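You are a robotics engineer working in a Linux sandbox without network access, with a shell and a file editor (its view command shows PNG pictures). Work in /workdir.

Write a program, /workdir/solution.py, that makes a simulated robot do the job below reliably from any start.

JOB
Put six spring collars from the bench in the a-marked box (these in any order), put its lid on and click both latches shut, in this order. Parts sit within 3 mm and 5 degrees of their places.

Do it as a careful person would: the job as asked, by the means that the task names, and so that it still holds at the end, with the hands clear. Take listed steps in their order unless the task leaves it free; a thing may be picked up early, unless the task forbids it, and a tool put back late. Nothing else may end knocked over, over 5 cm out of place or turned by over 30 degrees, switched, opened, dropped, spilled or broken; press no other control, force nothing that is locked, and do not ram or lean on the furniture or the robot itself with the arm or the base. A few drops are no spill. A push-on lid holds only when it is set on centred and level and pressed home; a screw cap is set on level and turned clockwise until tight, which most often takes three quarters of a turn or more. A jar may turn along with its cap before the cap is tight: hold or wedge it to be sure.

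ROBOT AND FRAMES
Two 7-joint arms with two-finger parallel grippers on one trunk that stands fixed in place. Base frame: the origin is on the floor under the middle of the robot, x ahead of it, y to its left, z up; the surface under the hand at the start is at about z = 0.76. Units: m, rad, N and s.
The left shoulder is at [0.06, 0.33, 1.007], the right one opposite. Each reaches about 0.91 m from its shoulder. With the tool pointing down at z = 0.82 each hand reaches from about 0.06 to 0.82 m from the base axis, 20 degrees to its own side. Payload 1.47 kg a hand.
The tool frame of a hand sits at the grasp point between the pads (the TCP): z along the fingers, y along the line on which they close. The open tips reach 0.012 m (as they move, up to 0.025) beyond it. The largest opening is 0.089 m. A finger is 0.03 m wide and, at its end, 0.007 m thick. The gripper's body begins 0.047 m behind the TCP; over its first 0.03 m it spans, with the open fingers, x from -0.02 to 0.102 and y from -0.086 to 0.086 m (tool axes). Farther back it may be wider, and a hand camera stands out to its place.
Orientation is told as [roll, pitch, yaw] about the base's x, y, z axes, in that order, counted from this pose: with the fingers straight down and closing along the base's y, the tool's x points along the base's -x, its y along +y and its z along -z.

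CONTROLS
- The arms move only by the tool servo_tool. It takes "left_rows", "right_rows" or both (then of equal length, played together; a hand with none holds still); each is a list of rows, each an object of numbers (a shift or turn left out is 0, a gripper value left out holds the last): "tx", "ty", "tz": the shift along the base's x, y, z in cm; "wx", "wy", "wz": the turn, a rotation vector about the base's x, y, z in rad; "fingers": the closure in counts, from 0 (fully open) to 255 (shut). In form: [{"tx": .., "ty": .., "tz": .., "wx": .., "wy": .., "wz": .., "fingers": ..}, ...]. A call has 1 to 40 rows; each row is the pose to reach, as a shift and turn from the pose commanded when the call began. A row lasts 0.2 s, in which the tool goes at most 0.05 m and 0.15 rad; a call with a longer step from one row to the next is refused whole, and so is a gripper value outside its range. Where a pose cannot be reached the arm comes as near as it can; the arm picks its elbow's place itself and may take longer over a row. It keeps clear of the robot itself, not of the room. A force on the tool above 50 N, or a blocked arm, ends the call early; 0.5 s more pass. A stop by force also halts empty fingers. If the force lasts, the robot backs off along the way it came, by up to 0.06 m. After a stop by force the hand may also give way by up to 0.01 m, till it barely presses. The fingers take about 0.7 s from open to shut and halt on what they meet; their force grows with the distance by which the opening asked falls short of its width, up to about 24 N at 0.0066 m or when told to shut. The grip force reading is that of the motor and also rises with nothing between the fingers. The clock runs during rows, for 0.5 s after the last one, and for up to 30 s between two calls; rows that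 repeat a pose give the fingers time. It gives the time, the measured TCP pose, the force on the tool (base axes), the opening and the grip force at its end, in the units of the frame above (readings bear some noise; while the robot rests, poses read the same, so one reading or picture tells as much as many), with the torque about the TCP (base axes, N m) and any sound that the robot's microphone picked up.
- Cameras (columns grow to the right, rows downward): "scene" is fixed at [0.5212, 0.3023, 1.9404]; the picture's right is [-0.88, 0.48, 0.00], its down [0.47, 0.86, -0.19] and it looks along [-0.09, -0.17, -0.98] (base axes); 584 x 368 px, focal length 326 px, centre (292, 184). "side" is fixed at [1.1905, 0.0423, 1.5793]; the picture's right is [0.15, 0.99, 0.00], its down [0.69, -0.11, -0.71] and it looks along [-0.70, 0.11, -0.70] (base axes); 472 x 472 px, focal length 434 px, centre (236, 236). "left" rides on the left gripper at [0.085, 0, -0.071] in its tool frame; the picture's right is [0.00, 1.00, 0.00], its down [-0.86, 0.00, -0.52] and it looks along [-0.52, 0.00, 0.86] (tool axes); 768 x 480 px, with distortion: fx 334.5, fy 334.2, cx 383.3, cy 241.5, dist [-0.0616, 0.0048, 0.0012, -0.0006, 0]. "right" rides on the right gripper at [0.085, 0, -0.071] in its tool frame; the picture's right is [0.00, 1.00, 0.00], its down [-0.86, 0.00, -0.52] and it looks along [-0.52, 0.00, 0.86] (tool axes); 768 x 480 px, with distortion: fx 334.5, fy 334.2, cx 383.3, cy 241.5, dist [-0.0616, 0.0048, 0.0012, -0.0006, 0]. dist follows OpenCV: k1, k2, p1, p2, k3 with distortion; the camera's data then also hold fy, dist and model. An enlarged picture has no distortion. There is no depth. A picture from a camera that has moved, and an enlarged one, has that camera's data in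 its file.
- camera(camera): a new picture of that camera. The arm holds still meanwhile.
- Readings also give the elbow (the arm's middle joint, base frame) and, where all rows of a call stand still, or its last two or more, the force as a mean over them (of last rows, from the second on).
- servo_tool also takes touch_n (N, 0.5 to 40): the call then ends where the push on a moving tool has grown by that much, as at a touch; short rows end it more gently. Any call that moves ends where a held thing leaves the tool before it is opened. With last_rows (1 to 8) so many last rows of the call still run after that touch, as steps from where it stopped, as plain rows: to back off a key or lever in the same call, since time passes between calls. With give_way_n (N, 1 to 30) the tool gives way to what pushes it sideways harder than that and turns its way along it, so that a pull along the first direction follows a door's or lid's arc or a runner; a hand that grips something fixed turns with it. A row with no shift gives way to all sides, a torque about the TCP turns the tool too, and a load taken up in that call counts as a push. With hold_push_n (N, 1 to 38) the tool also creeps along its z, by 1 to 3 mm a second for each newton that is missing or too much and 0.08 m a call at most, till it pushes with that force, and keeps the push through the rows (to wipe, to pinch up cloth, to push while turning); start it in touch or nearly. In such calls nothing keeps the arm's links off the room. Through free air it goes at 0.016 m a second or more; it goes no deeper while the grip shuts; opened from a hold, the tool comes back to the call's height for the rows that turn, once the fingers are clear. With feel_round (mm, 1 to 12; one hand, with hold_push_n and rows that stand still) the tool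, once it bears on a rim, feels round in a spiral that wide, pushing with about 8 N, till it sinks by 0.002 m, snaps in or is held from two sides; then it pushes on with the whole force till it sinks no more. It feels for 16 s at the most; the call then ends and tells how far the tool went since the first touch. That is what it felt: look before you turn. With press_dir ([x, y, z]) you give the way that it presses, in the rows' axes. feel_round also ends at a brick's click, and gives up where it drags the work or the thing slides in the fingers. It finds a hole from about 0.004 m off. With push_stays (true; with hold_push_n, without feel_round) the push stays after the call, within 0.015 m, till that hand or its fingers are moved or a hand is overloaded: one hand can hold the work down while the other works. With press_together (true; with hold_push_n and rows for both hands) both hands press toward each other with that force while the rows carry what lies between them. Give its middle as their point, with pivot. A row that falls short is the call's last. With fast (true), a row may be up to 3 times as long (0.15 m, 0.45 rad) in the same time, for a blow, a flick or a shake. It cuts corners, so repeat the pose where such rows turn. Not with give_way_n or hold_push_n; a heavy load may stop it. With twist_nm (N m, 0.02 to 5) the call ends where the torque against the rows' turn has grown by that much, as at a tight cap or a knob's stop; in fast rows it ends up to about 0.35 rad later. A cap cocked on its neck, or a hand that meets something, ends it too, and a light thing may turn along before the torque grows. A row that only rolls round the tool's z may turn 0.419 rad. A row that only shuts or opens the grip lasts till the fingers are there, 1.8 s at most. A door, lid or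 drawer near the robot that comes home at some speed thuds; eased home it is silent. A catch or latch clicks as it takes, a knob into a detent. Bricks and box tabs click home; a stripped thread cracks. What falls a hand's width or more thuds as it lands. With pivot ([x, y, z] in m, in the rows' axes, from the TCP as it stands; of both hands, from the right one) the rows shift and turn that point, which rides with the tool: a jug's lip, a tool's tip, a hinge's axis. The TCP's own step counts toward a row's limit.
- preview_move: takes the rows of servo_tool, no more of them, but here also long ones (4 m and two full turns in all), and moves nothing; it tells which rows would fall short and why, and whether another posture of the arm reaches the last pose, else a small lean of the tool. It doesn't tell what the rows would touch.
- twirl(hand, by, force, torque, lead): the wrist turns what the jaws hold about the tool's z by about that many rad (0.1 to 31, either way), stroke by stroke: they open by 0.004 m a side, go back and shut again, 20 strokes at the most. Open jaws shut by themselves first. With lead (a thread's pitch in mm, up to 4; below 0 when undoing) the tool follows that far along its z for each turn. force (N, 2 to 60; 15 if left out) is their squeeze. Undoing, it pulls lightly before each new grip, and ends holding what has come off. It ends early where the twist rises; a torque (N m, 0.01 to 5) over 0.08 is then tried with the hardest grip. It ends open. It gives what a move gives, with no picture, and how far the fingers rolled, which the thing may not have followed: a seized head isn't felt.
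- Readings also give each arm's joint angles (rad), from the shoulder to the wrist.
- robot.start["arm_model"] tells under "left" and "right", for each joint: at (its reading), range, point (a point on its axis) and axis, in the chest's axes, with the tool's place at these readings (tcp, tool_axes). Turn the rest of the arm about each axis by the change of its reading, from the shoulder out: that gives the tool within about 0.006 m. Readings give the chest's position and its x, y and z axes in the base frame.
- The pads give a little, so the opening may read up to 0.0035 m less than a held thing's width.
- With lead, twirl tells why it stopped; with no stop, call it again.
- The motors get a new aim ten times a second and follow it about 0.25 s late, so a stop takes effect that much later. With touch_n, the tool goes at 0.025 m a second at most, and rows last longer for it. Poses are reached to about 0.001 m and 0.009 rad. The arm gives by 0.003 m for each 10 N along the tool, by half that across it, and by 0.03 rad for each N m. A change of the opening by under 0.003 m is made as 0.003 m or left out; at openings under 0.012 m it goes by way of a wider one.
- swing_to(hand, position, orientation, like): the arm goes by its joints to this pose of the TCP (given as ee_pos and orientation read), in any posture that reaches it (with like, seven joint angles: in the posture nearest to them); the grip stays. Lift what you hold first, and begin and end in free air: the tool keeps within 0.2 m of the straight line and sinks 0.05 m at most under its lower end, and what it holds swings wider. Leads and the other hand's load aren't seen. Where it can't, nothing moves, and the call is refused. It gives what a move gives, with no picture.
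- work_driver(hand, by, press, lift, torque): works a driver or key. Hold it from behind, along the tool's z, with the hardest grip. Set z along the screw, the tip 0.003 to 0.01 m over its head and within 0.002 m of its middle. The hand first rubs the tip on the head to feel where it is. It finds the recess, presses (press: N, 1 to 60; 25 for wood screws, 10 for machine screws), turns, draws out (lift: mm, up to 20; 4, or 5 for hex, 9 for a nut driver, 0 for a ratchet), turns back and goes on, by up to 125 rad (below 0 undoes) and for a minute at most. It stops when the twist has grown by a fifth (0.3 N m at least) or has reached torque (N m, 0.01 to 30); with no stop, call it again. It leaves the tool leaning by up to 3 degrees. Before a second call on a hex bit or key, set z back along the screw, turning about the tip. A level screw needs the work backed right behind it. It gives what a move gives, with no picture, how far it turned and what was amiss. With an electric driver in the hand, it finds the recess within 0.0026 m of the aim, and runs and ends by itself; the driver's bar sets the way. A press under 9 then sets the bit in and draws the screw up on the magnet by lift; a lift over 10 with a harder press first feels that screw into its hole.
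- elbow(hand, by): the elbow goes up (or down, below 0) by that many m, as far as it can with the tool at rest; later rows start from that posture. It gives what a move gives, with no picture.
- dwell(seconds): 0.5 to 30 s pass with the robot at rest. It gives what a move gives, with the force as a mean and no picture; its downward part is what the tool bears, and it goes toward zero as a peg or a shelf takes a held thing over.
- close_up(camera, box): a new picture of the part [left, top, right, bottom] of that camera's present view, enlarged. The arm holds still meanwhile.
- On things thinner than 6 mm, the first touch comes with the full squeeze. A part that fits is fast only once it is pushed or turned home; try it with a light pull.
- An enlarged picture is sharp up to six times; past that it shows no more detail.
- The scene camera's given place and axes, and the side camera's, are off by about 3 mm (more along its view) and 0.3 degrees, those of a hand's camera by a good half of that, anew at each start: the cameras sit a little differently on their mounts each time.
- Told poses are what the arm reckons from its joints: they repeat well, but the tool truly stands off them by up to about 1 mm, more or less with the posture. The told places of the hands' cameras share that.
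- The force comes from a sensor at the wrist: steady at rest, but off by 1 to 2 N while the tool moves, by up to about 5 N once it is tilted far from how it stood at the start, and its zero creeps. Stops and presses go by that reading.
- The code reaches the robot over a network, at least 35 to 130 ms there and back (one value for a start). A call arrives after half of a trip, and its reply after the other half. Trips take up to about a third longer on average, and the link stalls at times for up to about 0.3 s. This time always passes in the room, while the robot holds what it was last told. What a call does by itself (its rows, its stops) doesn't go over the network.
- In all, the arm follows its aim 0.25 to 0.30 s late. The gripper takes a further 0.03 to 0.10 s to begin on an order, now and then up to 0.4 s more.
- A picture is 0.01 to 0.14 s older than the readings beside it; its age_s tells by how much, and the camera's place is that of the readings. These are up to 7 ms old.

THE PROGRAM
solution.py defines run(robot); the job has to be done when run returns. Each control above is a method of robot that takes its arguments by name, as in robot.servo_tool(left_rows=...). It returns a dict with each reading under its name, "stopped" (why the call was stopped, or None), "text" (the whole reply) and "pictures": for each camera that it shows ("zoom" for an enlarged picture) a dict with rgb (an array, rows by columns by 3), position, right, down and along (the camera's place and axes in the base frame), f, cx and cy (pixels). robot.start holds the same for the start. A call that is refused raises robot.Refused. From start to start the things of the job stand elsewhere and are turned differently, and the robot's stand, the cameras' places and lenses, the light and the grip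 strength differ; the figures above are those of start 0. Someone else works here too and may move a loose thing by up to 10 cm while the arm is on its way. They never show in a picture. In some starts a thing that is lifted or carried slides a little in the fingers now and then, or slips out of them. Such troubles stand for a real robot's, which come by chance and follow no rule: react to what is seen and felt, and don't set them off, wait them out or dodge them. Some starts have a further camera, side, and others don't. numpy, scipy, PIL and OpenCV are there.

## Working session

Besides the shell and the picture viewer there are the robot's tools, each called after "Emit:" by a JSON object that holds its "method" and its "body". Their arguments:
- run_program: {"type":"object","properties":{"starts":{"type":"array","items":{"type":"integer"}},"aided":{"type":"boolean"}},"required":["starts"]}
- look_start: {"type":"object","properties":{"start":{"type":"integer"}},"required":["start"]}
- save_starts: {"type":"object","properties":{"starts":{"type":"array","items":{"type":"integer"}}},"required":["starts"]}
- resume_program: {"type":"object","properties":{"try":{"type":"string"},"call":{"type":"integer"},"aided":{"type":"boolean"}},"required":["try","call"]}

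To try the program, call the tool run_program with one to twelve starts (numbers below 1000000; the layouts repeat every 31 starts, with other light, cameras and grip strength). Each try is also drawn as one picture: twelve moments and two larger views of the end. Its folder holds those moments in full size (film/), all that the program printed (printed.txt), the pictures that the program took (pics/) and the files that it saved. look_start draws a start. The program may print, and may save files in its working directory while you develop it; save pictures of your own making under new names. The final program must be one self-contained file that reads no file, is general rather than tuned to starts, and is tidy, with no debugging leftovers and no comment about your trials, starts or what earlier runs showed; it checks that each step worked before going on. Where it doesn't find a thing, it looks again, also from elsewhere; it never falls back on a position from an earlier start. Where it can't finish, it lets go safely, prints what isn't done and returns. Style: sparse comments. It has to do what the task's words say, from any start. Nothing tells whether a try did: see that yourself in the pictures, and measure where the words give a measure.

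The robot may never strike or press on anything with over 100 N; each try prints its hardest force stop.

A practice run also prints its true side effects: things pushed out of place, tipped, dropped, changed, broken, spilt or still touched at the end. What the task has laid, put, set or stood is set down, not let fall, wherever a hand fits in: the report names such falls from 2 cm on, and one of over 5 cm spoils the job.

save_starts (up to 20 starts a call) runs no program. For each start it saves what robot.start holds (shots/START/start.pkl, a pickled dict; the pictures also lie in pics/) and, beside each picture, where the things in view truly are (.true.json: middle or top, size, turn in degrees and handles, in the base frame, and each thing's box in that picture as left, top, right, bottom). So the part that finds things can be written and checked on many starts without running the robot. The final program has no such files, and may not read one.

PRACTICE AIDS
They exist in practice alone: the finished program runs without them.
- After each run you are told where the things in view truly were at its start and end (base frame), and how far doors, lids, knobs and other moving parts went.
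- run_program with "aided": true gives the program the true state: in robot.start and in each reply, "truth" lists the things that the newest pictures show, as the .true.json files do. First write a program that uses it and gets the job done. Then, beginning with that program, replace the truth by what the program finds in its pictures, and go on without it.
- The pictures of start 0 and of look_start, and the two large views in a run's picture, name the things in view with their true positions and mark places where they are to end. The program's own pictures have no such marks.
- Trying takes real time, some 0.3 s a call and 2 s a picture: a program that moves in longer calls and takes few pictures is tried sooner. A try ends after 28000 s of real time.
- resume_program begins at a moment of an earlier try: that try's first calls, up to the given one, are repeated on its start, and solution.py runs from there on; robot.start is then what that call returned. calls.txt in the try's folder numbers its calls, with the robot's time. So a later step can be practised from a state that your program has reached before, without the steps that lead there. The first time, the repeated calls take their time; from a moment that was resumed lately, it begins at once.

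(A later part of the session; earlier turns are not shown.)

```bash
cd /workdir; ls; wc -l src/*.py; cat build.sh; cat src/a_head.py src/b_vision.py
```

```text
build.sh
dev
ed.py
mg.py
mont.py
pics
runs
shots
solution.py
src
start0
summ.py
summ2.py
   76 src/a_head.py
  160 src/b_vision.py
  126 src/c_outline.py
  206 src/d_arm.py
   75 src/e_room.py
  199 src/f_job.py
  196 src/g_collars.py
  102 src/h_lid.py
   10 src/z_run.py
 1150 total
#!/bin/sh
# build.sh [dev] [extra files]: joins the parts into solution.py
cd /workdir
cat src/[a-z]_*.py > solution.py
if [ "$1" = dev ]; then shift; cat "$@" dev/wrap.py >> solution.py; fi
python3 -c "import ast;ast.parse(open('solution.py').read())" && wc -l solution.py
"""Packs six spring collars into the box, puts its lid on and clicks both latches shut."""
import itertools
from collections import namedtuple

import cv2
import numpy as np
from scipy import ndimage
from scipy.spatial import cKDTree
from scipy.spatial.transform import Rotation

BENCH = 0.76
RIM = 0.937
LID_HEIGHT = 0.016
LID_SEAT = 0.925
HINGE_OUT, HINGE_Z = 0.138, 0.922
RING, RING_TOP = 0.027, 0.782
COUNT = 6

UP = np.array([0.0, 0.0, 1.0])
deg = np.radians

Thing = namedtuple('Thing', 'at yaw score tilt', defaults=[np.zeros(3)])
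Pose = namedtuple('Pose', 'p R')


def wrap(angle, period=2 * np.pi):
    return (angle + period / 2) % period - period / 2


def unit(angle):
    return np.array([np.cos(angle), np.sin(angle), 0.0])


def bearing(v):
    return np.arctan2(v[1], v[0])


def flat(v):
    return np.array([v[0], v[1], 0.0])


def turn(rotvec):
    return Rotation.from_rotvec(rotvec).as_matrix()


def axes(thing):
    return turn(thing.tilt) @ turn(UP * thing.yaw)


def to_world(thing, local):
    return thing.at + np.asarray(local, float) @ axes(thing).T


def to_local(thing, points):
    return (np.asarray(points, float) - thing.at) @ axes(thing)


def yaw_and_tilt(R):
    axis = np.cross(UP, R[:, 2])
    tilt = axis / max(np.linalg.norm(axis), 1e-9) * np.arctan2(np.linalg.norm(axis), R[2, 2])
    return bearing(turn(-tilt) @ R[:, 0]), tilt


def apart(a, b):
    return np.linalg.norm(a.at - b.at)


def alike(thing, old):
    """The same oblong, told with the yaw nearest to the one it had."""
    return thing if old is None else thing._replace(yaw=old.yaw + wrap(thing.yaw - old.yaw, np.pi))


def best(things):
    return max(things, key=lambda thing: thing.score)


# ---------------------------------------------------------------- pictures

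def project(pic, points):
    d = np.asarray(points, float) - pic['position']
    depth = d @ pic['along']
    x, y = (d @ pic[k] / np.maximum(depth, 1e-3) for k in ('right', 'down'))
    r2 = x * x + y * y
    if pic.get('dist') is not None:
        k1, k2, p1, p2, k3 = pic['dist']
        gain = 1 + r2 * (k1 + r2 * (k2 + r2 * k3))
        x, y = (x * gain + 2 * p1 * x * y + p2 * (r2 + 2 * x * x),
                y * gain + 2 * p2 * x * y + p1 * (r2 + 2 * y * y))
    uv = np.stack([pic['f'] * x + pic['cx'], pic.get('fy', pic['f']) * y + pic['cy']], -1) - 0.5
    return np.where(((depth > 1e-3) & (r2 < 4))[..., None], uv, -1e4)


def bilinear(image, uv):
    uv = np.asarray(uv)
    values = ndimage.map_coordinates(image, [uv[..., 1].ravel(), uv[..., 0].ravel()], order=1, cval=np.nan)
    return values.reshape(uv.shape[:-1])


def grey(pic):
    """Brightness, with NaN where the camera sees its own fingers."""
    if 'grey' not in pic:
        image = pic['rgb'].astype(np.float32).mean(2)
        hidden = np.zeros(image.shape, np.uint8)
        for part in pic.get('fingers', ()):
            uv = project(pic, part)
            uv = uv[uv[:, 0] > -1e4]
            if len(uv) > 2:
                cv2.fillConvexPoly(hidden, cv2.convexHull(np.round(uv).astype(np.int32)), 1)
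        image[hidden > 0] = np.nan
        pic['grey'] = image
    return pic['grey']


class TopView:
    """A picture resampled on a level plane: columns run along x, rows along y."""

    def __init__(self, pic, centre, half, z, res):
        self.pic, self.z, self.res = pic, z, res
        self.corner = np.asarray(centre[:2], float) - half
        xs, ys = (self.corner[k] + res * np.arange(int(2 * half[k] / res)) for k in (0, 1))
        self.points = np.stack(np.broadcast_arrays(xs[None, :], ys[:, None], z), -1)
        self.uv = project(pic, self.points).astype(np.float32)
        shrink = res * pic['f'] / np.linalg.norm(np.append(centre[:2], z) - pic['position'])
        source = cv2.GaussianBlur(grey(pic), (0, 0), 0.4 * shrink) if shrink > 1.5 else grey(pic)
        self.image = self.resample(source)
        self.seen = np.isfinite(self.image)

    def resample(self, image):
        return cv2.remap(image, self.uv, None, cv2.INTER_LINEAR, borderValue=np.nan)

    def cell(self, points):
        eye = self.pic['position']
        scale = (eye[2] - self.z) / (eye[2] - points[..., 2:])
        return (eye[:2] + (points[..., :2] - eye[:2]) * scale - self.corner) / self.res


def peaks(score, size, most, least):
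    rows, cols = np.nonzero((score == ndimage.maximum_filter(score, size)) & (score > least))
    order = np.argsort(-score[rows, cols])[:most]
    return list(zip(rows[order], cols[order]))


# ---------------------------------------------------------------- collars

def circle(radius, z, n=48):
    a = np.linspace(0, 2 * np.pi, n, endpoint=False)
    return np.stack([radius * np.cos(a), radius * np.sin(a), np.full(n, z)], 1)


def handle_wires(shift=0.0):
    wires = []
    for side, stem_z, loop_z in ((-1, 0.780, 0.763), (1, 0.763, 0.780)):
        root, tip = np.array([0.025, side * 0.011]), np.array([0.094, side * 0.044])
        across = shift * np.array([-side * 0.43, 0.9])
        wires.append([[*(root + (tip - root) * k + across), z]
                      for z, start, n in ((stem_z, 0.15, 18), (loop_z, 0.58, 8))
                      for k in np.linspace(start, 0.95, n)])
    return np.array(wires)


COIL = np.stack([circle(RING, z) for z in (0.764, 0.769, 0.775, 0.780)])
HANDLES = handle_wires()


def wire_evidence(view):
    """How strongly each cell stands out from the bench round it, 0 to 1."""
    image = np.where(view.seen, view.image, np.median(view.image[view.seen]))
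    step = 0.003 / view.res
    small = cv2.resize(image, None, fx=1 / step, fy=1 / step, interpolation=cv2.INTER_NEAREST)
    ground = cv2.medianBlur(small.astype(np.uint8), 17).astype(np.float32)
    ground = cv2.resize(ground, image.shape[::-1], interpolation=cv2.INTER_LINEAR)
    rise = (image - ground) / (12 + 0.45 * ground)
    return np.where(view.seen, np.clip(np.maximum(rise, -rise - 0.3), 0, 1), np.nan).astype(np.float32)


def seen_mean(values, least=0.4):
    seen = np.isfinite(values)
    return np.where(seen, values, 0).sum(-1) / np.maximum(seen.sum(-1), least * values.shape[-1])


def coil_score(view, evidence, centres):
    def level(points):
        return bilinear(evidence, view.cell(centres[:, None, None, :] + points))
    coil = level(COIL).mean(1)
    inside = level(np.stack([circle(RING - 0.0055, z) for z in (0.762, 0.781)])).min(1)
    outside = level(np.stack([circle(RING + 0.0055, z) for z in (0.762, 0.781)])).min(1)
    return seen_mean(coil - 0.5 * (inside + outside), 0.7)


def handle_score(view, evidence, centre, yaws):
    spin = Rotation.from_rotvec(np.outer(yaws, UP)).as_matrix()

    def level(shift):
        return bilinear(evidence, view.cell(centre + np.einsum('aij,hkj->ahki', spin, handle_wires(shift))))
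    wire = np.maximum(level(-0.001), level(0.001))
    each = seen_mean(wire - np.minimum(level(-0.006), level(0.006)), 0.6)
    return 0.5 * (each.mean(1) + each.min(1))


def find_collars(pic, centre, half, res=0.001, least=0.5):
    """Collars lying on the bench; `at` is the middle of the coil and `yaw` points between the handles."""
    view = TopView(pic, centre, np.asarray(half), 0.772, res)
    if view.seen.mean() < 0.02:
        return []
    evidence = wire_evidence(view)
    n = int(0.042 / res)
    r = res * np.hypot(*np.mgrid[-n:n + 1, -n:n + 1])
    ring, beside = abs(r - RING) < 0.0035, (r < 0.019) | ((r > 0.035) & (r < 0.041))
    kernel = (ring / ring.sum() - beside / beside.sum()).astype(np.float32)
    rough = cv2.filter2D(np.nan_to_num(evidence), -1, kernel, borderType=cv2.BORDER_CONSTANT)
    grid = np.array([(x, y, 0.0) for x in range(-3, 4) for y in range(-3, 4)])
    found = []
    for row, col in peaks(rough, int(0.03 / res), 16, 0.12):
        at = flat(view.points[row, col])
        for step in (0.0012, 0.0003):
            scores = coil_score(view, evidence, at + grid * step)
            at, coil = at + grid[scores.argmax()] * step, scores.max()
        yaws = deg(np.arange(0, 360, 1.5))
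        scores = ndimage.gaussian_filter1d(handle_score(view, evidence, at, yaws), 0.8, mode='wrap')
        found.append(Thing(at, wrap(yaws[scores.argmax()]), np.sqrt(max(coil, 0) * max(scores.max(), 0))))
    return distinct(collar for collar in found if collar.score > least)


def covers(collar, other):
    x, y, _ = to_local(collar, other.at)
    return apart(collar, other) < 0.045 or (0 < x < 0.1 and abs(y) < 0.05 and other.score < collar.score - 0.12)


def distinct(collars):
    kept = []
    for collar in sorted(collars, key=lambda c: -c.score):
        if not any(covers(other, collar) for other in kept):
            kept.append(collar)
    return kept
```

```bash
cd /workdir; cat src/c_outline.py src/d_arm.py
```

```text
# ---------------------------------------------------------------- box and lid

class Shape:
    """A rounded oblong outline; from outside, an edge shows `skirt` lower than its top."""

    def __init__(self, name, half, radius, top, skirt, notch=0.0):
        self.name, self.half, self.radius, self.top, self.skirt = name, np.array(half), radius, top, skirt
        a = np.linspace(0, 2 * np.pi, 144, endpoint=False)
        rough = np.stack([np.cos(a), np.sin(a), 0 * a], 1) * [*half, 0]
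        rough /= abs(rough[:, :2] / half).max(1, keepdims=True)
        core = np.clip(rough, [*(radius - self.half), 0], [*(self.half - radius), 0])
        normals = (rough - core) / np.linalg.norm(rough - core, axis=1, keepdims=True)
        points = core + radius * normals
        keep = abs(points[:, 1]) >= notch
        self.points, self.normals = points[keep], normals[keep]

    def outside(self, local):
        """Signed distance from the outline, seen from above."""
        q = abs(local[..., :2]) - self.half + self.radius
        return np.linalg.norm(np.maximum(q, 0), axis=-1) + np.minimum(q.max(-1), 0) - self.radius


BOX = Shape('box', (0.135, 0.097), 0.033, RIM - 0.001, 0.002)
LID = Shape('lid', (0.139, 0.1015), 0.037, BENCH + LID_HEIGHT - 0.001, 0.014, notch=0.05)


def edge_offsets(pic, points, normals, up, span, step):
    """Where brightness falls along each normal, and by what share; NaN where it can't be seen."""
    offsets = step * np.arange(-round(span / step) - 2, round(span / step) + 3)
    lines = (points[:, None, None] + normals[:, None, None] * offsets[:, None, None]
             + np.cross(up, normals)[:, None, None] * np.linspace(-0.003, 0.003, 5)[:, None])
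    profile = np.median(bilinear(grey(pic), project(pic, lines)), axis=2)
    seen = np.isfinite(profile).all(1)
    profile = ndimage.gaussian_filter1d(np.nan_to_num(profile), 0.7, axis=1)
    fall = profile[:, :-2] - profile[:, 2:]
    top = 1 + (fall * (1 - 0.5 * (offsets[1:-1] / span) ** 2))[:, 1:-1].argmax(1)
    rows = np.arange(len(top))
    before, peak, after = (fall[rows, top + k] for k in (-1, 0, 1))
    fine = np.clip(0.5 * (after - before) / np.maximum(2 * peak - before - after, 1e-3), -0.5, 0.5)
    return np.where(seen, offsets[top + 1] + step * fine, np.nan), peak / (profile[rows, top + 1] + 10)


def robust_solve(matrix, values, scale):
    solution = np.zeros(matrix.shape[1])
    for width in (8, 4, 2, 1, 1, 1):
        weight = 1 / (1 + ((values - matrix @ solution) / (width * scale)) ** 2) ** 2
        normal = matrix.T @ (matrix * weight[:, None]) + 0.02 * np.eye(len(solution))
        solution = np.linalg.solve(normal, matrix.T @ (values * weight))
    return solution


def fit_outline(pic, shape, guess, span=0.012, share=0.7, free=False):
    """Fits the outline near a guess, if `free` also in height and tilt; scores the share that lies on an edge."""
    step = max(0.0005, 0.7 * np.linalg.norm(guess.at + UP * shape.top - pic['position']) / pic['f'])
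    unknowns = np.array([1, 1, 1, 10, 10, 10, 0.05] if free else [1, 1, 0, 0, 0, 10, 0.2])
    fit, grown = guess._replace(score=0.0), 0.0
    for reach in (span,) * (1 + 2 * free) + (span / 2, 0.003, 0.003):
        centre, R = fit.at + UP * shape.top, axes(fit)
        normals, up = shape.normals @ R.T, R[:, 2]
        arms = shape.points @ R.T + grown * normals
        facing = ((pic['position'] - centre - arms) * normals).sum(1) > 0
        points = centre + arms - np.outer(shape.skirt * facing, up)
        offset, fall = edge_offsets(pic, points, normals, up, max(reach, 3 * step), step)
        seen = np.isfinite(offset)
        edge = seen & (fall > 0.05)
        if edge.sum() < 25:
            return fit
        rays = points - pic['position']
        apparent = normals - np.outer((rays * normals).sum(1) / (rays @ up), up)
        matrix = np.column_stack([apparent, np.cross(arms, apparent), np.ones(len(arms))])[edge]
        change = unknowns * robust_solve(matrix * unknowns, offset[edge], max(step, reach / 6))
        yaw, tilt = yaw_and_tilt(turn(change[3:6]) @ R)
        fit = Thing(fit.at + change[:3], yaw, 0.0, tilt)
        grown = np.clip(grown + change[6], -step - 0.001, step + 0.001)
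    agree = abs(offset[edge] - matrix[:, :6] @ change[:6]) < 0.0005 + step
    pinned = np.linalg.eigvalsh(matrix[agree, :2].T @ matrix[agree, :2])[0]
    return fit._replace(score=min(1.0, pinned / 8) * agree.sum() / max(seen.sum(), share * len(seen)))


def find_outline(pic, shape, near, half, free=False):
    """The best match for the outline within a region, at about the height and tilt of `near`."""
    res, n = 0.004, 50
    view = TopView(pic, near.at, np.asarray(half) + 0.16, shape.top + near.at[2], res)
    if view.seen.mean() < 0.03:
        return near._replace(score=0.0)
    level = np.log(cv2.medianBlur(np.nan_to_num(view.image).astype(np.float32), 3) + 20)
    slopes = [np.nan_to_num(np.where(ndimage.binary_erosion(view.seen, iterations=2), g, 0))
              for g in np.gradient(level)[::-1]]
    gain = 1 / (np.hypot(*slopes) + 0.08)
    slopes = [cv2.GaussianBlur((g * gain).astype(np.float32), (0, 0), 1.2 + free) for g in slopes]
    centre, yaws, scores = near.at + shape.top * UP, deg(np.arange(0, 180, 4)), []
    for yaw in yaws:
        R = axes(near._replace(yaw=yaw))
        cells = view.cell(centre + shape.points @ R.T) - view.cell(centre)
        cols, rows = np.clip(np.round(cells), -n, n).astype(int).T + n
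        scores.append(0)
        for slope, part in zip(slopes, (shape.normals @ R.T).T):
            kernel = np.zeros((2 * n + 1, 2 * n + 1), np.float32)
            np.add.at(kernel, (rows, cols), -part / len(part))
            scores[-1] += cv2.filter2D(slope, -1, kernel, borderType=cv2.BORDER_CONSTANT)
    scores = np.array(scores)
    guesses = [near._replace(at=view.points[row, col] - shape.top * UP, yaw=yaws[scores[:, row, col].argmax()])
               for row, col in peaks(scores.max(0), 5, 6, 0.04)]
    return best([near._replace(score=0.0)] + [fit_outline(pic, shape, guess, 0.012 * (1 + free), free=free) for guess in guesses])


def blocked_ground(pics):
    """Bench cells under the tall blue block: those whose whole column looks blue from everywhere."""
    cells = np.stack(np.meshgrid(np.arange(0.2, 1.05, 0.015), np.arange(-0.9, 0.9, 0.015), 0), -1).reshape(-1, 3)
    blue_votes, other_votes = np.zeros((2, len(cells)))
    for pic in pics:
        red, green, blue = cv2.GaussianBlur(pic['rgb'], (0, 0), 1.5).astype(np.float32).transpose(2, 0, 1)
        patches, _ = cv2.findContours(((blue > 1.6 * red + 15) & (blue > 1.25 * green + 10)).astype(np.uint8),
                                      cv2.RETR_EXTERNAL, cv2.CHAIN_APPROX_SIMPLE)
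        mask = np.zeros(red.shape, np.float32)
        for patch in patches:
            if cv2.contourArea(patch) > 300:
                cv2.fillConvexPoly(mask, cv2.convexHull(patch), 1)
        mask[np.isnan(grey(pic)) | ((mask == 0) & (red > 95))] = np.nan
        for z in (0.78, 0.87, 0.96):
            seen = bilinear(mask, project(pic, cells + z * UP))
            blue_votes += seen > 0.5
            other_votes += seen < 0.5
    return cells[(blue_votes >= 2) & (other_votes <= 0.25 * blue_votes)]


# ---------------------------------------------------------------- arms

DOWN = np.diag([-1.0, 1.0, -1.0])
OPEN = 0.0888
CAMERA, CAMERA_TILT = np.array([0.085, 0.0, -0.071]), deg(31)
UPPER_ARM, FOREARM, WRIST_OFFSET, WRIST_BACK = 0.2977, 0.3512, 0.076, 0.247
ROLL_LIMIT = 2.98


class Hitch(Exception):
    """A step went wrong in a way that another look may put right."""


class Slipped(Hitch):
    pass


Load = namedtuple('Load', 'name points least_gap home')


def attitude(heading, lean=0.0, toward=None):
    """Tool axes with the camera's side facing `heading` and the fingers leaning `toward` a bearing."""
    toward = heading if toward is None else toward
    return turn(np.cross(unit(toward), UP) * lean) @ turn(UP * (heading - np.pi)) @ DOWN


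def heading_and_lean(R):
    return yaw_and_tilt(R * [1, -1, -1])


def shifted(pose, by):
    return Pose(pose.p + by, pose.R)


def at_height(pose, z):
    return Pose(flat(pose.p) + z * UP, pose.R)


def between(a, b, step=0.04, long_way=False):
    """Evenly spaced poses from just after a up to b."""
    (heading_a, lean_a), (heading_b, lean_b) = heading_and_lean(a.R), heading_and_lean(b.R)
    swing = wrap(heading_b - heading_a)
    swing -= long_way * np.copysign(2 * np.pi, swing)
    n = max(np.linalg.norm(b.p - a.p) / step, np.hypot(swing, np.linalg.norm(lean_b - lean_a)) / 0.135, 1)
    return [Pose(a.p + (b.p - a.p) * k, turn(lean_a + (lean_b - lean_a) * k) @ attitude(heading_a + swing * k))
            for k in np.linspace(0, 1, int(np.ceil(n - 1e-6)) + 1)[1:]]


def closure(gap):
    return int(np.clip(round((OPEN - gap) / 0.00035), 0, 255)) if gap else 255


def tip_reach(gap):
    return np.interp(gap, [0, 0.031, 0.045, 0.06, 0.075, OPEN], [0.0242, 0.0246, 0.0233, 0.0212, 0.0172, 0.012])


def hand_pieces(gap, grown=0.0):
    """Point clouds of the hand's convex pieces in tool axes, fingers first."""
    tip, pad = tip_reach(gap), gap / 2
    knuckle = (-0.036 - 0.3 * gap, -0.012, 0.012, 0.01, 0.051 + 0.42 * gap)
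    sections = [
        ((tip, -0.015, 0.015, pad, pad + 0.007), (tip - 0.011, -0.015, 0.015, pad, pad + 0.007)),
        ((tip - 0.011, -0.015, 0.015, pad, pad + 0.013), (tip - 0.042, -0.015, 0.015, pad, pad + 0.013)),
        ((tip - 0.042, -0.012, 0.012, pad, pad + 0.013), knuckle),
        (knuckle, (-0.085, -0.012, 0.012, 0.01, 0.05)),
        ((-0.045, -0.026, 0.026, 0, 0.052), (-0.15, -0.038, 0.038, 0, 0.046)),
        ((-0.082, -0.057, -0.03, 0, 0.018), (-0.118, -0.057, -0.03, 0, 0.018)),
        ((-0.066, 0.075, 0.109, 0, 0.015), (-0.098, 0.075, 0.109, 0, 0.015)),
        ((-0.15, -0.04, 0.04, 0, 0.053), (-0.19, -0.04, 0.04, 0, 0.053))]
    pieces = []
    for near, far in sections:
        cuts = np.linspace(near, far, 2 + int((near[0] - far[0]) / 0.015)) + grown * np.array([0, -1, 1, -1, 1])
        cuts[0, 0] += grown
        cloud = np.array([(x, y, z) for z, x0, x1, y0, y1 in cuts
                          for x in np.linspace(x0, x1, 3) for y in np.linspace(y0, y1, 2 + int((y1 - y0) / 0.02))])
        pieces += [cloud, cloud * [1, -1, 1]]
    return pieces


class Arm:
    def __init__(self, robot, readings, side):
        self.robot, self.readings, self.side = robot, readings, side
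        self.sign = 1 if side == 'left' else -1
        self.shoulder = np.add(robot.start['chest position'], robot.start['arm_model'][side]['point'][0])
        self.load = None
        self.clicked = False

    def read(self, name):
        return np.array(self.readings[f'{self.side}_{name}'], float)

    @property
    def pose(self):
        return Pose(self.read('ee_pos'), Rotation.from_euler('xyz', self.read('orientation')).as_matrix() @ DOWN)

    @property
    def gap(self):
        return float(self.read('finger_gap'))

    def note(self, reply):
        self.readings.update(reply)
        self.clicked |= 'heard: click' in reply['text']
        return reply

    def posture(self, pose):
        """Spare reach, wrist roll and elbow for a pose, with the elbow up."""
        z = pose.R[:, 2]
        flange = ahead = pose.p - WRIST_BACK * z - self.shoulder
        spares = []
        for _ in range(3):
            across = ahead - (ahead @ z) * z
            across = across / np.linalg.norm(across)
            wrist = flange - WRIST_OFFSET * across
            far = np.linalg.norm(wrist)
            spares.append(UPPER_ARM + FOREARM - far)
            rise = np.arcsin(wrist[2] / far) - np.arccos(min(1, (FOREARM**2 + far**2 - UPPER_ARM**2) / (2 * FOREARM * far)))
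            ahead = np.cos(rise - deg(12.75)) * unit(bearing(wrist)) + np.sin(rise - deg(12.75)) * UP
        elbow = self.shoulder + wrist - FOREARM * (np.cos(rise) * unit(bearing(wrist)) + np.sin(rise) * UP)
        return min(spares), np.arctan2(across @ pose.R[:, 1], across @ pose.R[:, 0]), elbow

    def spare(self, pose):
        return self.posture(pose)[0]

    def reaches(self, pose, spare=0.006):
        reach, roll, _ = self.posture(pose)
        return reach > spare and abs(roll) < ROLL_LIMIT

    def pulled_in(self, pose, spare=0.006):
        """The pose, moved toward the shoulder as far as it takes to be in reach."""
        for _ in range(6):
            lack = spare - self.spare(pose)
            if lack <= 0:
                break
            pose = shifted(pose, unit(bearing(self.shoulder - pose.p + WRIST_BACK * pose.R[:, 2])) * (lack + 0.0005))
        return pose

    def roll_allows(self, start, poses, present):
        rolls = np.unwrap([self.posture(pose)[1] for pose in [start, *poses]])
        if present:
            joint = self.sign * self.read('joint angles')[6]
            rolls += joint + wrap(rolls[0] - joint) - rolls[0]
        return abs(rolls[-1]) < ROLL_LIMIT + 0.1 and abs(rolls).max() < max(abs(rolls[0]), ROLL_LIMIT) + 0.2

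    def rows(self, poses, gap=None):
        here, rows, last = self.pose, [], np.zeros(3)
        for pose in poses:
            spin = Rotation.from_matrix(pose.R @ here.R.T).as_rotvec()
            other_way = spin * (1 - 2 * np.pi / max(np.linalg.norm(spin), 1e-9))
            last = min(spin, other_way, key=lambda v: np.linalg.norm(v - last))
            row = dict(zip(('tx', 'ty', 'tz', 'wx', 'wy', 'wz'), map(float, (*(100 * (pose.p - here.p)), *last))))
            rows.append(row if gap is None else {**row, 'fingers': closure(gap)})
        return rows

    def servo(self, rows, **options):
        reply = self.note(self.robot.servo_tool(**{f'{self.side}_rows': rows}, **options))
        if self.load is not None and self.gap < self.load.least_gap:
            name, self.load = self.load.name, None
            raise Slipped(f'the {name} slipped from the fingers')
        return reply

    def previews(self, poses):
        keep = np.unique(np.linspace(0, len(poses) - 1, min(len(poses), 30)).round().astype(int))
        reply = self.robot.preview_move(**{f'{self.side}_rows': self.rows([poses[k] for k in keep])})
        return 'fall short' not in reply['text']

    def follow(self, poses, gap=None, **options):
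        """Plays the poses; True if all were reached, False if a touch ended it."""
        while poses:
            here, part = self.pose, []
            for pose in poses:
                steps = between(part[-1] if part else here, pose, 0.046)
                if part and (len(part) + len(steps) > 40 or Rotation.from_matrix(pose.R @ here.R.T).magnitude() > 2.6):
                    break
                part, poses = part + steps, poses[1:]
            reply = self.servo(self.rows(part, gap), **options)
            if reply['stopped'] and 'touch_n' in options:
                return False
            if reply['stopped'] or np.linalg.norm(self.pose.p - part[-1].p) > 0.012:
                raise Hitch(f'the {self.side} hand was held up on its way')
        return True

    def move(self, pose, step=0.04, **options):
        return self.follow(between(self.pose, pose, step), **options)

    def touch(self, pose, force, step=0.002):
        """Goes toward the pose; True if it met something on the way."""
        return not self.move(pose, step, touch_n=force)

    def grip(self, gap):
        self.servo([{'fingers': closure(gap)}])

    def raise_elbow(self):
        sag = self.posture(self.pose)[2][2] - self.read('elbow')[2]
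        if sag > 0.03:
            self.note(self.robot.elbow(hand=self.side, by=float(sag)))

    def press(self, force):
        self.servo([{}] * 5, hold_push_n=force)

    def with_fingers(self, pic):
        here = self.pose
        return {**pic, 'fingers': [here.p + piece @ here.R.T for piece in hand_pieces(self.gap, 0.002)[:10]]}

    def picture(self):
        return self.with_fingers(self.note(self.robot.camera(camera=self.side))['pictures'][self.side])
```

```bash
cd /workdir; cat src/e_room.py src/f_job.py
```

```text
# ---------------------------------------------------------------- keeping clear

COLLAR_BODY = np.vstack([COIL[::3, ::2].reshape(-1, 3), HANDLES[:, ::2].reshape(-1, 3)])
LINK_RADIUS = 0.052


class Room:
    """What is known of the things on the bench, and ways for a hand between them."""

    def __init__(self, blocked):
        self.blocked = cKDTree(blocked[:, :2]) if len(blocked) else None
        self.box, self.box_top = None, RIM
        self.collars = []

    def box_distance(self, points):
        if self.box is None:
            return points[:, 2] - self.box_top
        x, y, z = (local := to_local(self.box, points)).T
        wall = BOX.outside(local) + np.interp(z, [BENCH, 0.9, 0.915], [0.014, 0.008, -0.004])
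        latch = np.max([abs(x) - 0.16, abs(y) - 0.05, 0.895 - z], axis=0)
        return np.maximum(np.minimum(wall, latch), z - self.box_top)

    def block_distance(self, points):
        if self.blocked is None:
            return np.ones(len(points))
        beside = self.blocked.query(points[:, :2], distance_upper_bound=0.12)[0]
        return np.maximum(beside - 0.015, points[:, 2] - 1.07)

    def distance(self, points):
        return np.minimum(self.box_distance(points), self.block_distance(points))

    def collar_distance(self, points, collars):
        low = points[points[:, 2] < RING_TOP + 0.03]
        if not len(low) or not collars:
            return 0.03
        return cKDTree(np.vstack([to_world(collar, COLLAR_BODY) for collar in collars])).query(low)[0].min()

    def link_clearance(self, arm, poses):
        centres = []
        for pose in poses:
            flange, elbow = pose.p - WRIST_BACK * pose.R[:, 2], arm.posture(pose)[2]
            centres += [pose.p - 0.2 * pose.R[:, 2], *np.linspace(flange, elbow, 7)]
        return self.distance(np.array(centres)).min() - LINK_RADIUS

    def clearance(self, arm, poses, body, floor=RING_TOP):
        points = np.vstack([pose.p + body @ pose.R.T for pose in poses])
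        return min(self.distance(points).min(), points[:, 2].min() - floor, self.link_clearance(arm, poses))

    def routes(self, arm, start, goal, body, present=False):
        """Ways from start to goal, lowest first; `body` is the hand with its load, in tool axes."""
        ends = min(self.clearance(arm, [pose], body) for pose in (start, goal))
        margin = min(0.025, ends - 0.25 * abs(ends) - 0.001)
        for z in (None, 0.88, 0.94, 1.0, 1.05, 1.12, 1.18):
            if z is not None and z < min(start.p[2], goal.p[2]) - 0.06:
                continue
            a, b = (pose if z is None else at_height(pose, max(z, pose.p[2])) for pose in (start, goal))
            for long_way in (False, True):
                poses = between(a, b, long_way=long_way)
                if a.p[2] > start.p[2]:
                    poses = between(start, a) + [a] + poses
                if b.p[2] > goal.p[2]:
                    poses = poses + [b] + between(b, goal)
                poses = [arm.pulled_in(pose, min(0.006, arm.spare(goal))) for pose in poses]
                if arm.roll_allows(start, poses, present) and self.clearance(arm, poses, body) > margin:
                    yield poses


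def hand_body(gap, load=None):
    return np.vstack(hand_pieces(gap) + ([] if load is None else [load]))


def in_tool(pose, points):
    return (points - pose.p) @ pose.R


# ---------------------------------------------------------------- the job

WORK_AREA = (np.array([0.6, 0.15, 0.0]), np.array([0.38, 0.62]))
COIL_GAP, COIL_WALL, PACK_LEAN = 0.03, 0.0245, deg(-12)
HOVER, OVER_BOX = 0.048, 0.997
STRAP_GAP, OVER_STRAP, PRESSED_IN = 0.031, 0.0205, 0.003

Grasp = namedtuple('Grasp', 'twist lean side')


class Unfinished(Exception):
    pass


def coil_pose(collar, grasp):
    """The hand on a coil's wall, one finger inside; `twist` is its heading from the collar's handles."""
    R = attitude(collar.yaw + grasp.twist, grasp.lean)
    tip_z = BENCH + 0.004 + 0.015 * abs(np.sin(grasp.lean))
    aim = collar.at + grasp.side * COIL_WALL * R[:, 1] + 0.78 * UP
    return Pose(aim + R[:, 2] * ((tip_z - aim[2]) / R[2, 2] - 0.0245), R)


class Job:
    def __init__(self, robot):
        self.robot, readings = robot, dict(robot.start)
        self.left, self.right = (Arm(robot, readings, side) for side in ('left', 'right'))
        self.fixed_cameras = [name for name in ('scene', 'side') if name in robot.start['pictures']]
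        pics = {name: dict(pic) for name, pic in robot.start['pictures'].items()}
        for arm in (self.left, self.right):
            pics[arm.side] = arm.with_fingers(pics[arm.side])
        self.first_pics = list(pics.values())
        self.room = Room(blocked_ground(self.first_pics))
        self.lid = self.lid_home = None
        self.working = None
        self.stacks, self.stack_tops = [0, 0], [0.003, 0.003]
        self.fallen_in = 0
        self.must_search = False
        self.places = []

    # -------- getting about

    def go(self, arm, goal, gap=None):
        load = None if arm.load is None else arm.load.points
        body = hand_body(max(arm.gap, gap or 0), load)
        arm.raise_elbow()
        for poses in self.room.routes(arm, arm.pose, goal, body, present=True):
            if arm.previews(poses):
                arm.follow(poses + [goal], gap)
                return
        raise Hitch(f'no clear way for the {arm.side} hand')

    def park(self, arm):
        place = np.array([0.3, 0.56 * arm.sign, 1.15])
        if np.linalg.norm(arm.pose.p - place) > 0.02:
            outward = bearing(place - arm.shoulder)
            roll = np.clip(arm.posture(arm.pose)[1], -2.0, 2.0)
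            self.go(arm, Pose(place, attitude(outward + roll)))

    def use(self, arm):
        if self.working is not arm:
            self.park(self.right if arm is self.left else self.left)
            self.working = arm

    def rise(self, arm):
        """Draws the hand straight up, clear of whatever it is near."""
        here = arm.pose
        over_box = self.room.box is not None and BOX.outside(to_local(self.room.box, here.p)) < 0.0
        z = OVER_BOX if over_box else 0.845
        if here.p[2] < z - 0.005:
            arm.follow([arm.pulled_in(pose, 0.002) for pose in between(here, at_height(here, z), 0.015)])

    def let_go(self, arm):
        """Sets down whatever the hand holds, where it came from if there is a way."""
        if arm.load is not None:
            spot = arm.load.home
            try:
                self.rise(arm)
                self.go(arm, arm.pulled_in(at_height(spot, max(arm.pose.p[2], spot.p[2] + HOVER))))
                box = self.room.box = alike(self.best_outline(self.fixed_pictures(), BOX) or self.room.box, self.room.box)
                while self.room.box_distance(at_height(spot, 0.92).p + arm.load.points @ spot.R.T).min() < 0.015:
                    spot = shifted(spot, 0.01 * unit(bearing(spot.p - box.at)))
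                self.go(arm, shifted(spot, HOVER * UP))
            except Slipped:
                raise
            except Hitch:
                pass
            arm.touch(at_height(arm.pose, spot.p[2] - 0.006), 2.5, 0.004)
            arm.load = None
            arm.grip(arm.gap + 0.01)
        self.rise(arm)

    def attempt(self, step, tries):
        """Runs a step; after a hitch frees the hand and runs it anew."""
        for _ in range(tries):
            try:
                if self.working is not None:
                    self.let_go(self.working)
                return step()
            except (Hitch, self.robot.Refused) as hitch:
                print(f'{hitch}; trying again')
        raise Unfinished

    # -------- looking

    def fixed_pictures(self):
        return [dict(self.robot.camera(camera=name)['pictures'][name]) for name in self.fixed_cameras]

    def view_pose(self, arm, at, z, heading):
        R = attitude(heading, CAMERA_TILT)
        return Pose(at + z * UP - R @ CAMERA, R)

    def look_down(self, arm, at, z, headings=None):
        """A picture from straight above a place, or from as near as the arm gets."""
        outward = bearing(at - arm.shoulder)
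        if headings is None:
            roll = arm.posture(arm.pose)[1]
            headings = outward + np.array(sorted(deg(np.arange(-135, 136, 15)), key=lambda a: abs(a - roll)))
        body = hand_body(arm.gap, None if arm.load is None else arm.load.points)
        poses = [self.view_pose(arm, at, z + rise, heading) for rise in (0, 0.04, 0.08) for heading in headings]
        poses += [arm.pulled_in(self.view_pose(arm, at, max(z, low), heading), 0.02)
                  for low in (1.1, 1.2) for heading in (headings[0], outward)]
        for pose in poses:
            if arm.reaches(pose) and self.room.clearance(arm, [pose], body) > 0.02:
                self.go(arm, pose)
                return arm.picture()
        raise Hitch('no place to look from')

    def best_outline(self, pics, shape):
        found = best([find_outline(pic, shape, Thing(WORK_AREA[0], 0, 0), WORK_AREA[1]) for pic in pics])
        return found if found.score > 0.6 else None

    def search_outline(self, arm, shape):
        found = self.best_outline(self.fixed_pictures(), shape)
        if found is None and shape is LID:
            found = self.search_fallen_lid(arm)
        for y in (0.25, 0.55, -0.05):
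            if found is None:
                found = self.best_outline([self.look_down(arm, np.array([0.55, y, 0]), 1.28)], shape)
        return found

    def measure(self, arm, shape, guess, both_ways=False):
        """The pose of the box or lid from right above; opposite headings cancel the camera's own error."""
        free = shape is LID
        for _ in range(4):
            guess = guess or self.search_outline(arm, shape)
            if guess is None:
                break
            z = shape.top + guess.at[2] + 0.21 + 0.1 * np.linalg.norm(guess.tilt)
            outward, first = bearing(guess.at - arm.shoulder), np.copysign(np.pi / 2, arm.posture(arm.pose)[1])
            fits = []
            for headings in ([outward + first], [outward - first]) if both_ways else (None,):
                pic = self.look_down(arm, flat(guess.at), z, headings)
                fit = fit_outline(pic, shape, guess, free=free)
                if fit.score < 0.8:
                    fit = best([fit, find_outline(pic, shape, guess, (0.12, 0.12), free)])
                if fit.score < 0.65 or apart(fit, guess) > 0.025 or (fits and apart(fit, fits[0]) > 0.012):
                    guess = fit if fit.score > 0.55 else None
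                    break
                fits.append(alike(fit, guess))
            else:
                return Thing(*(np.mean(values, axis=0) for values in zip(*fits)))
        raise Hitch(f'the {shape.name} was not found')

    def measure_box(self, arm, both_ways=False):
        self.room.box = alike(self.measure(arm, BOX, self.room.box, both_ways), self.room.box)

    def notice_collars(self, pic, centre, half, res=0.001):
        seen = [collar for collar in find_collars(pic, centre, half, res)
                if self.room.distance(collar.at[None] + RING_TOP * UP)[0] > 0.015]
        self.room.collars = seen + [old for old in self.room.collars if all(apart(old, new) > 0.045 for new in seen)]
        return seen

    def wanted(self):
        return COUNT - sum(self.stacks) - self.fallen_in

    def search_collars(self):
        """Looks over the bench until all the missing collars are known, or there is nowhere else to look."""
        self.room.collars, self.must_search = [], False
        for pic in self.fixed_pictures():
            self.notice_collars(pic, *WORK_AREA)
        first = self.working or self.left
        spots = [(self.left, 0.48, -0.02), (self.right, 0.55, -0.18), (self.right, 0.72, -0.05),
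                 (self.left, 0.72, 0.2), (self.left, 0.4, 0.25), (self.left, 0.6, 0.5)]
        for arm, x, y in sorted(spots[:2], key=lambda spot: spot[0] is not first) + spots[2:]:
            if len(self.room.collars) >= self.wanted():
                break
            self.use(arm)
            self.notice_collars(self.look_down(arm, np.array([x, y, 0]), 1.17), (x, y), (0.3, 0.3))

    def survey(self):
        self.room.box = self.best_outline(self.first_pics, BOX)
        self.lid = self.best_outline(self.first_pics, LID)
        for pic in sorted(self.first_pics, key=lambda pic: 'fingers' in pic):
            self.notice_collars(pic, *WORK_AREA)
        self.use(self.left)
        self.measure_box(self.left)
        self.must_search = len(self.room.collars) < COUNT
```

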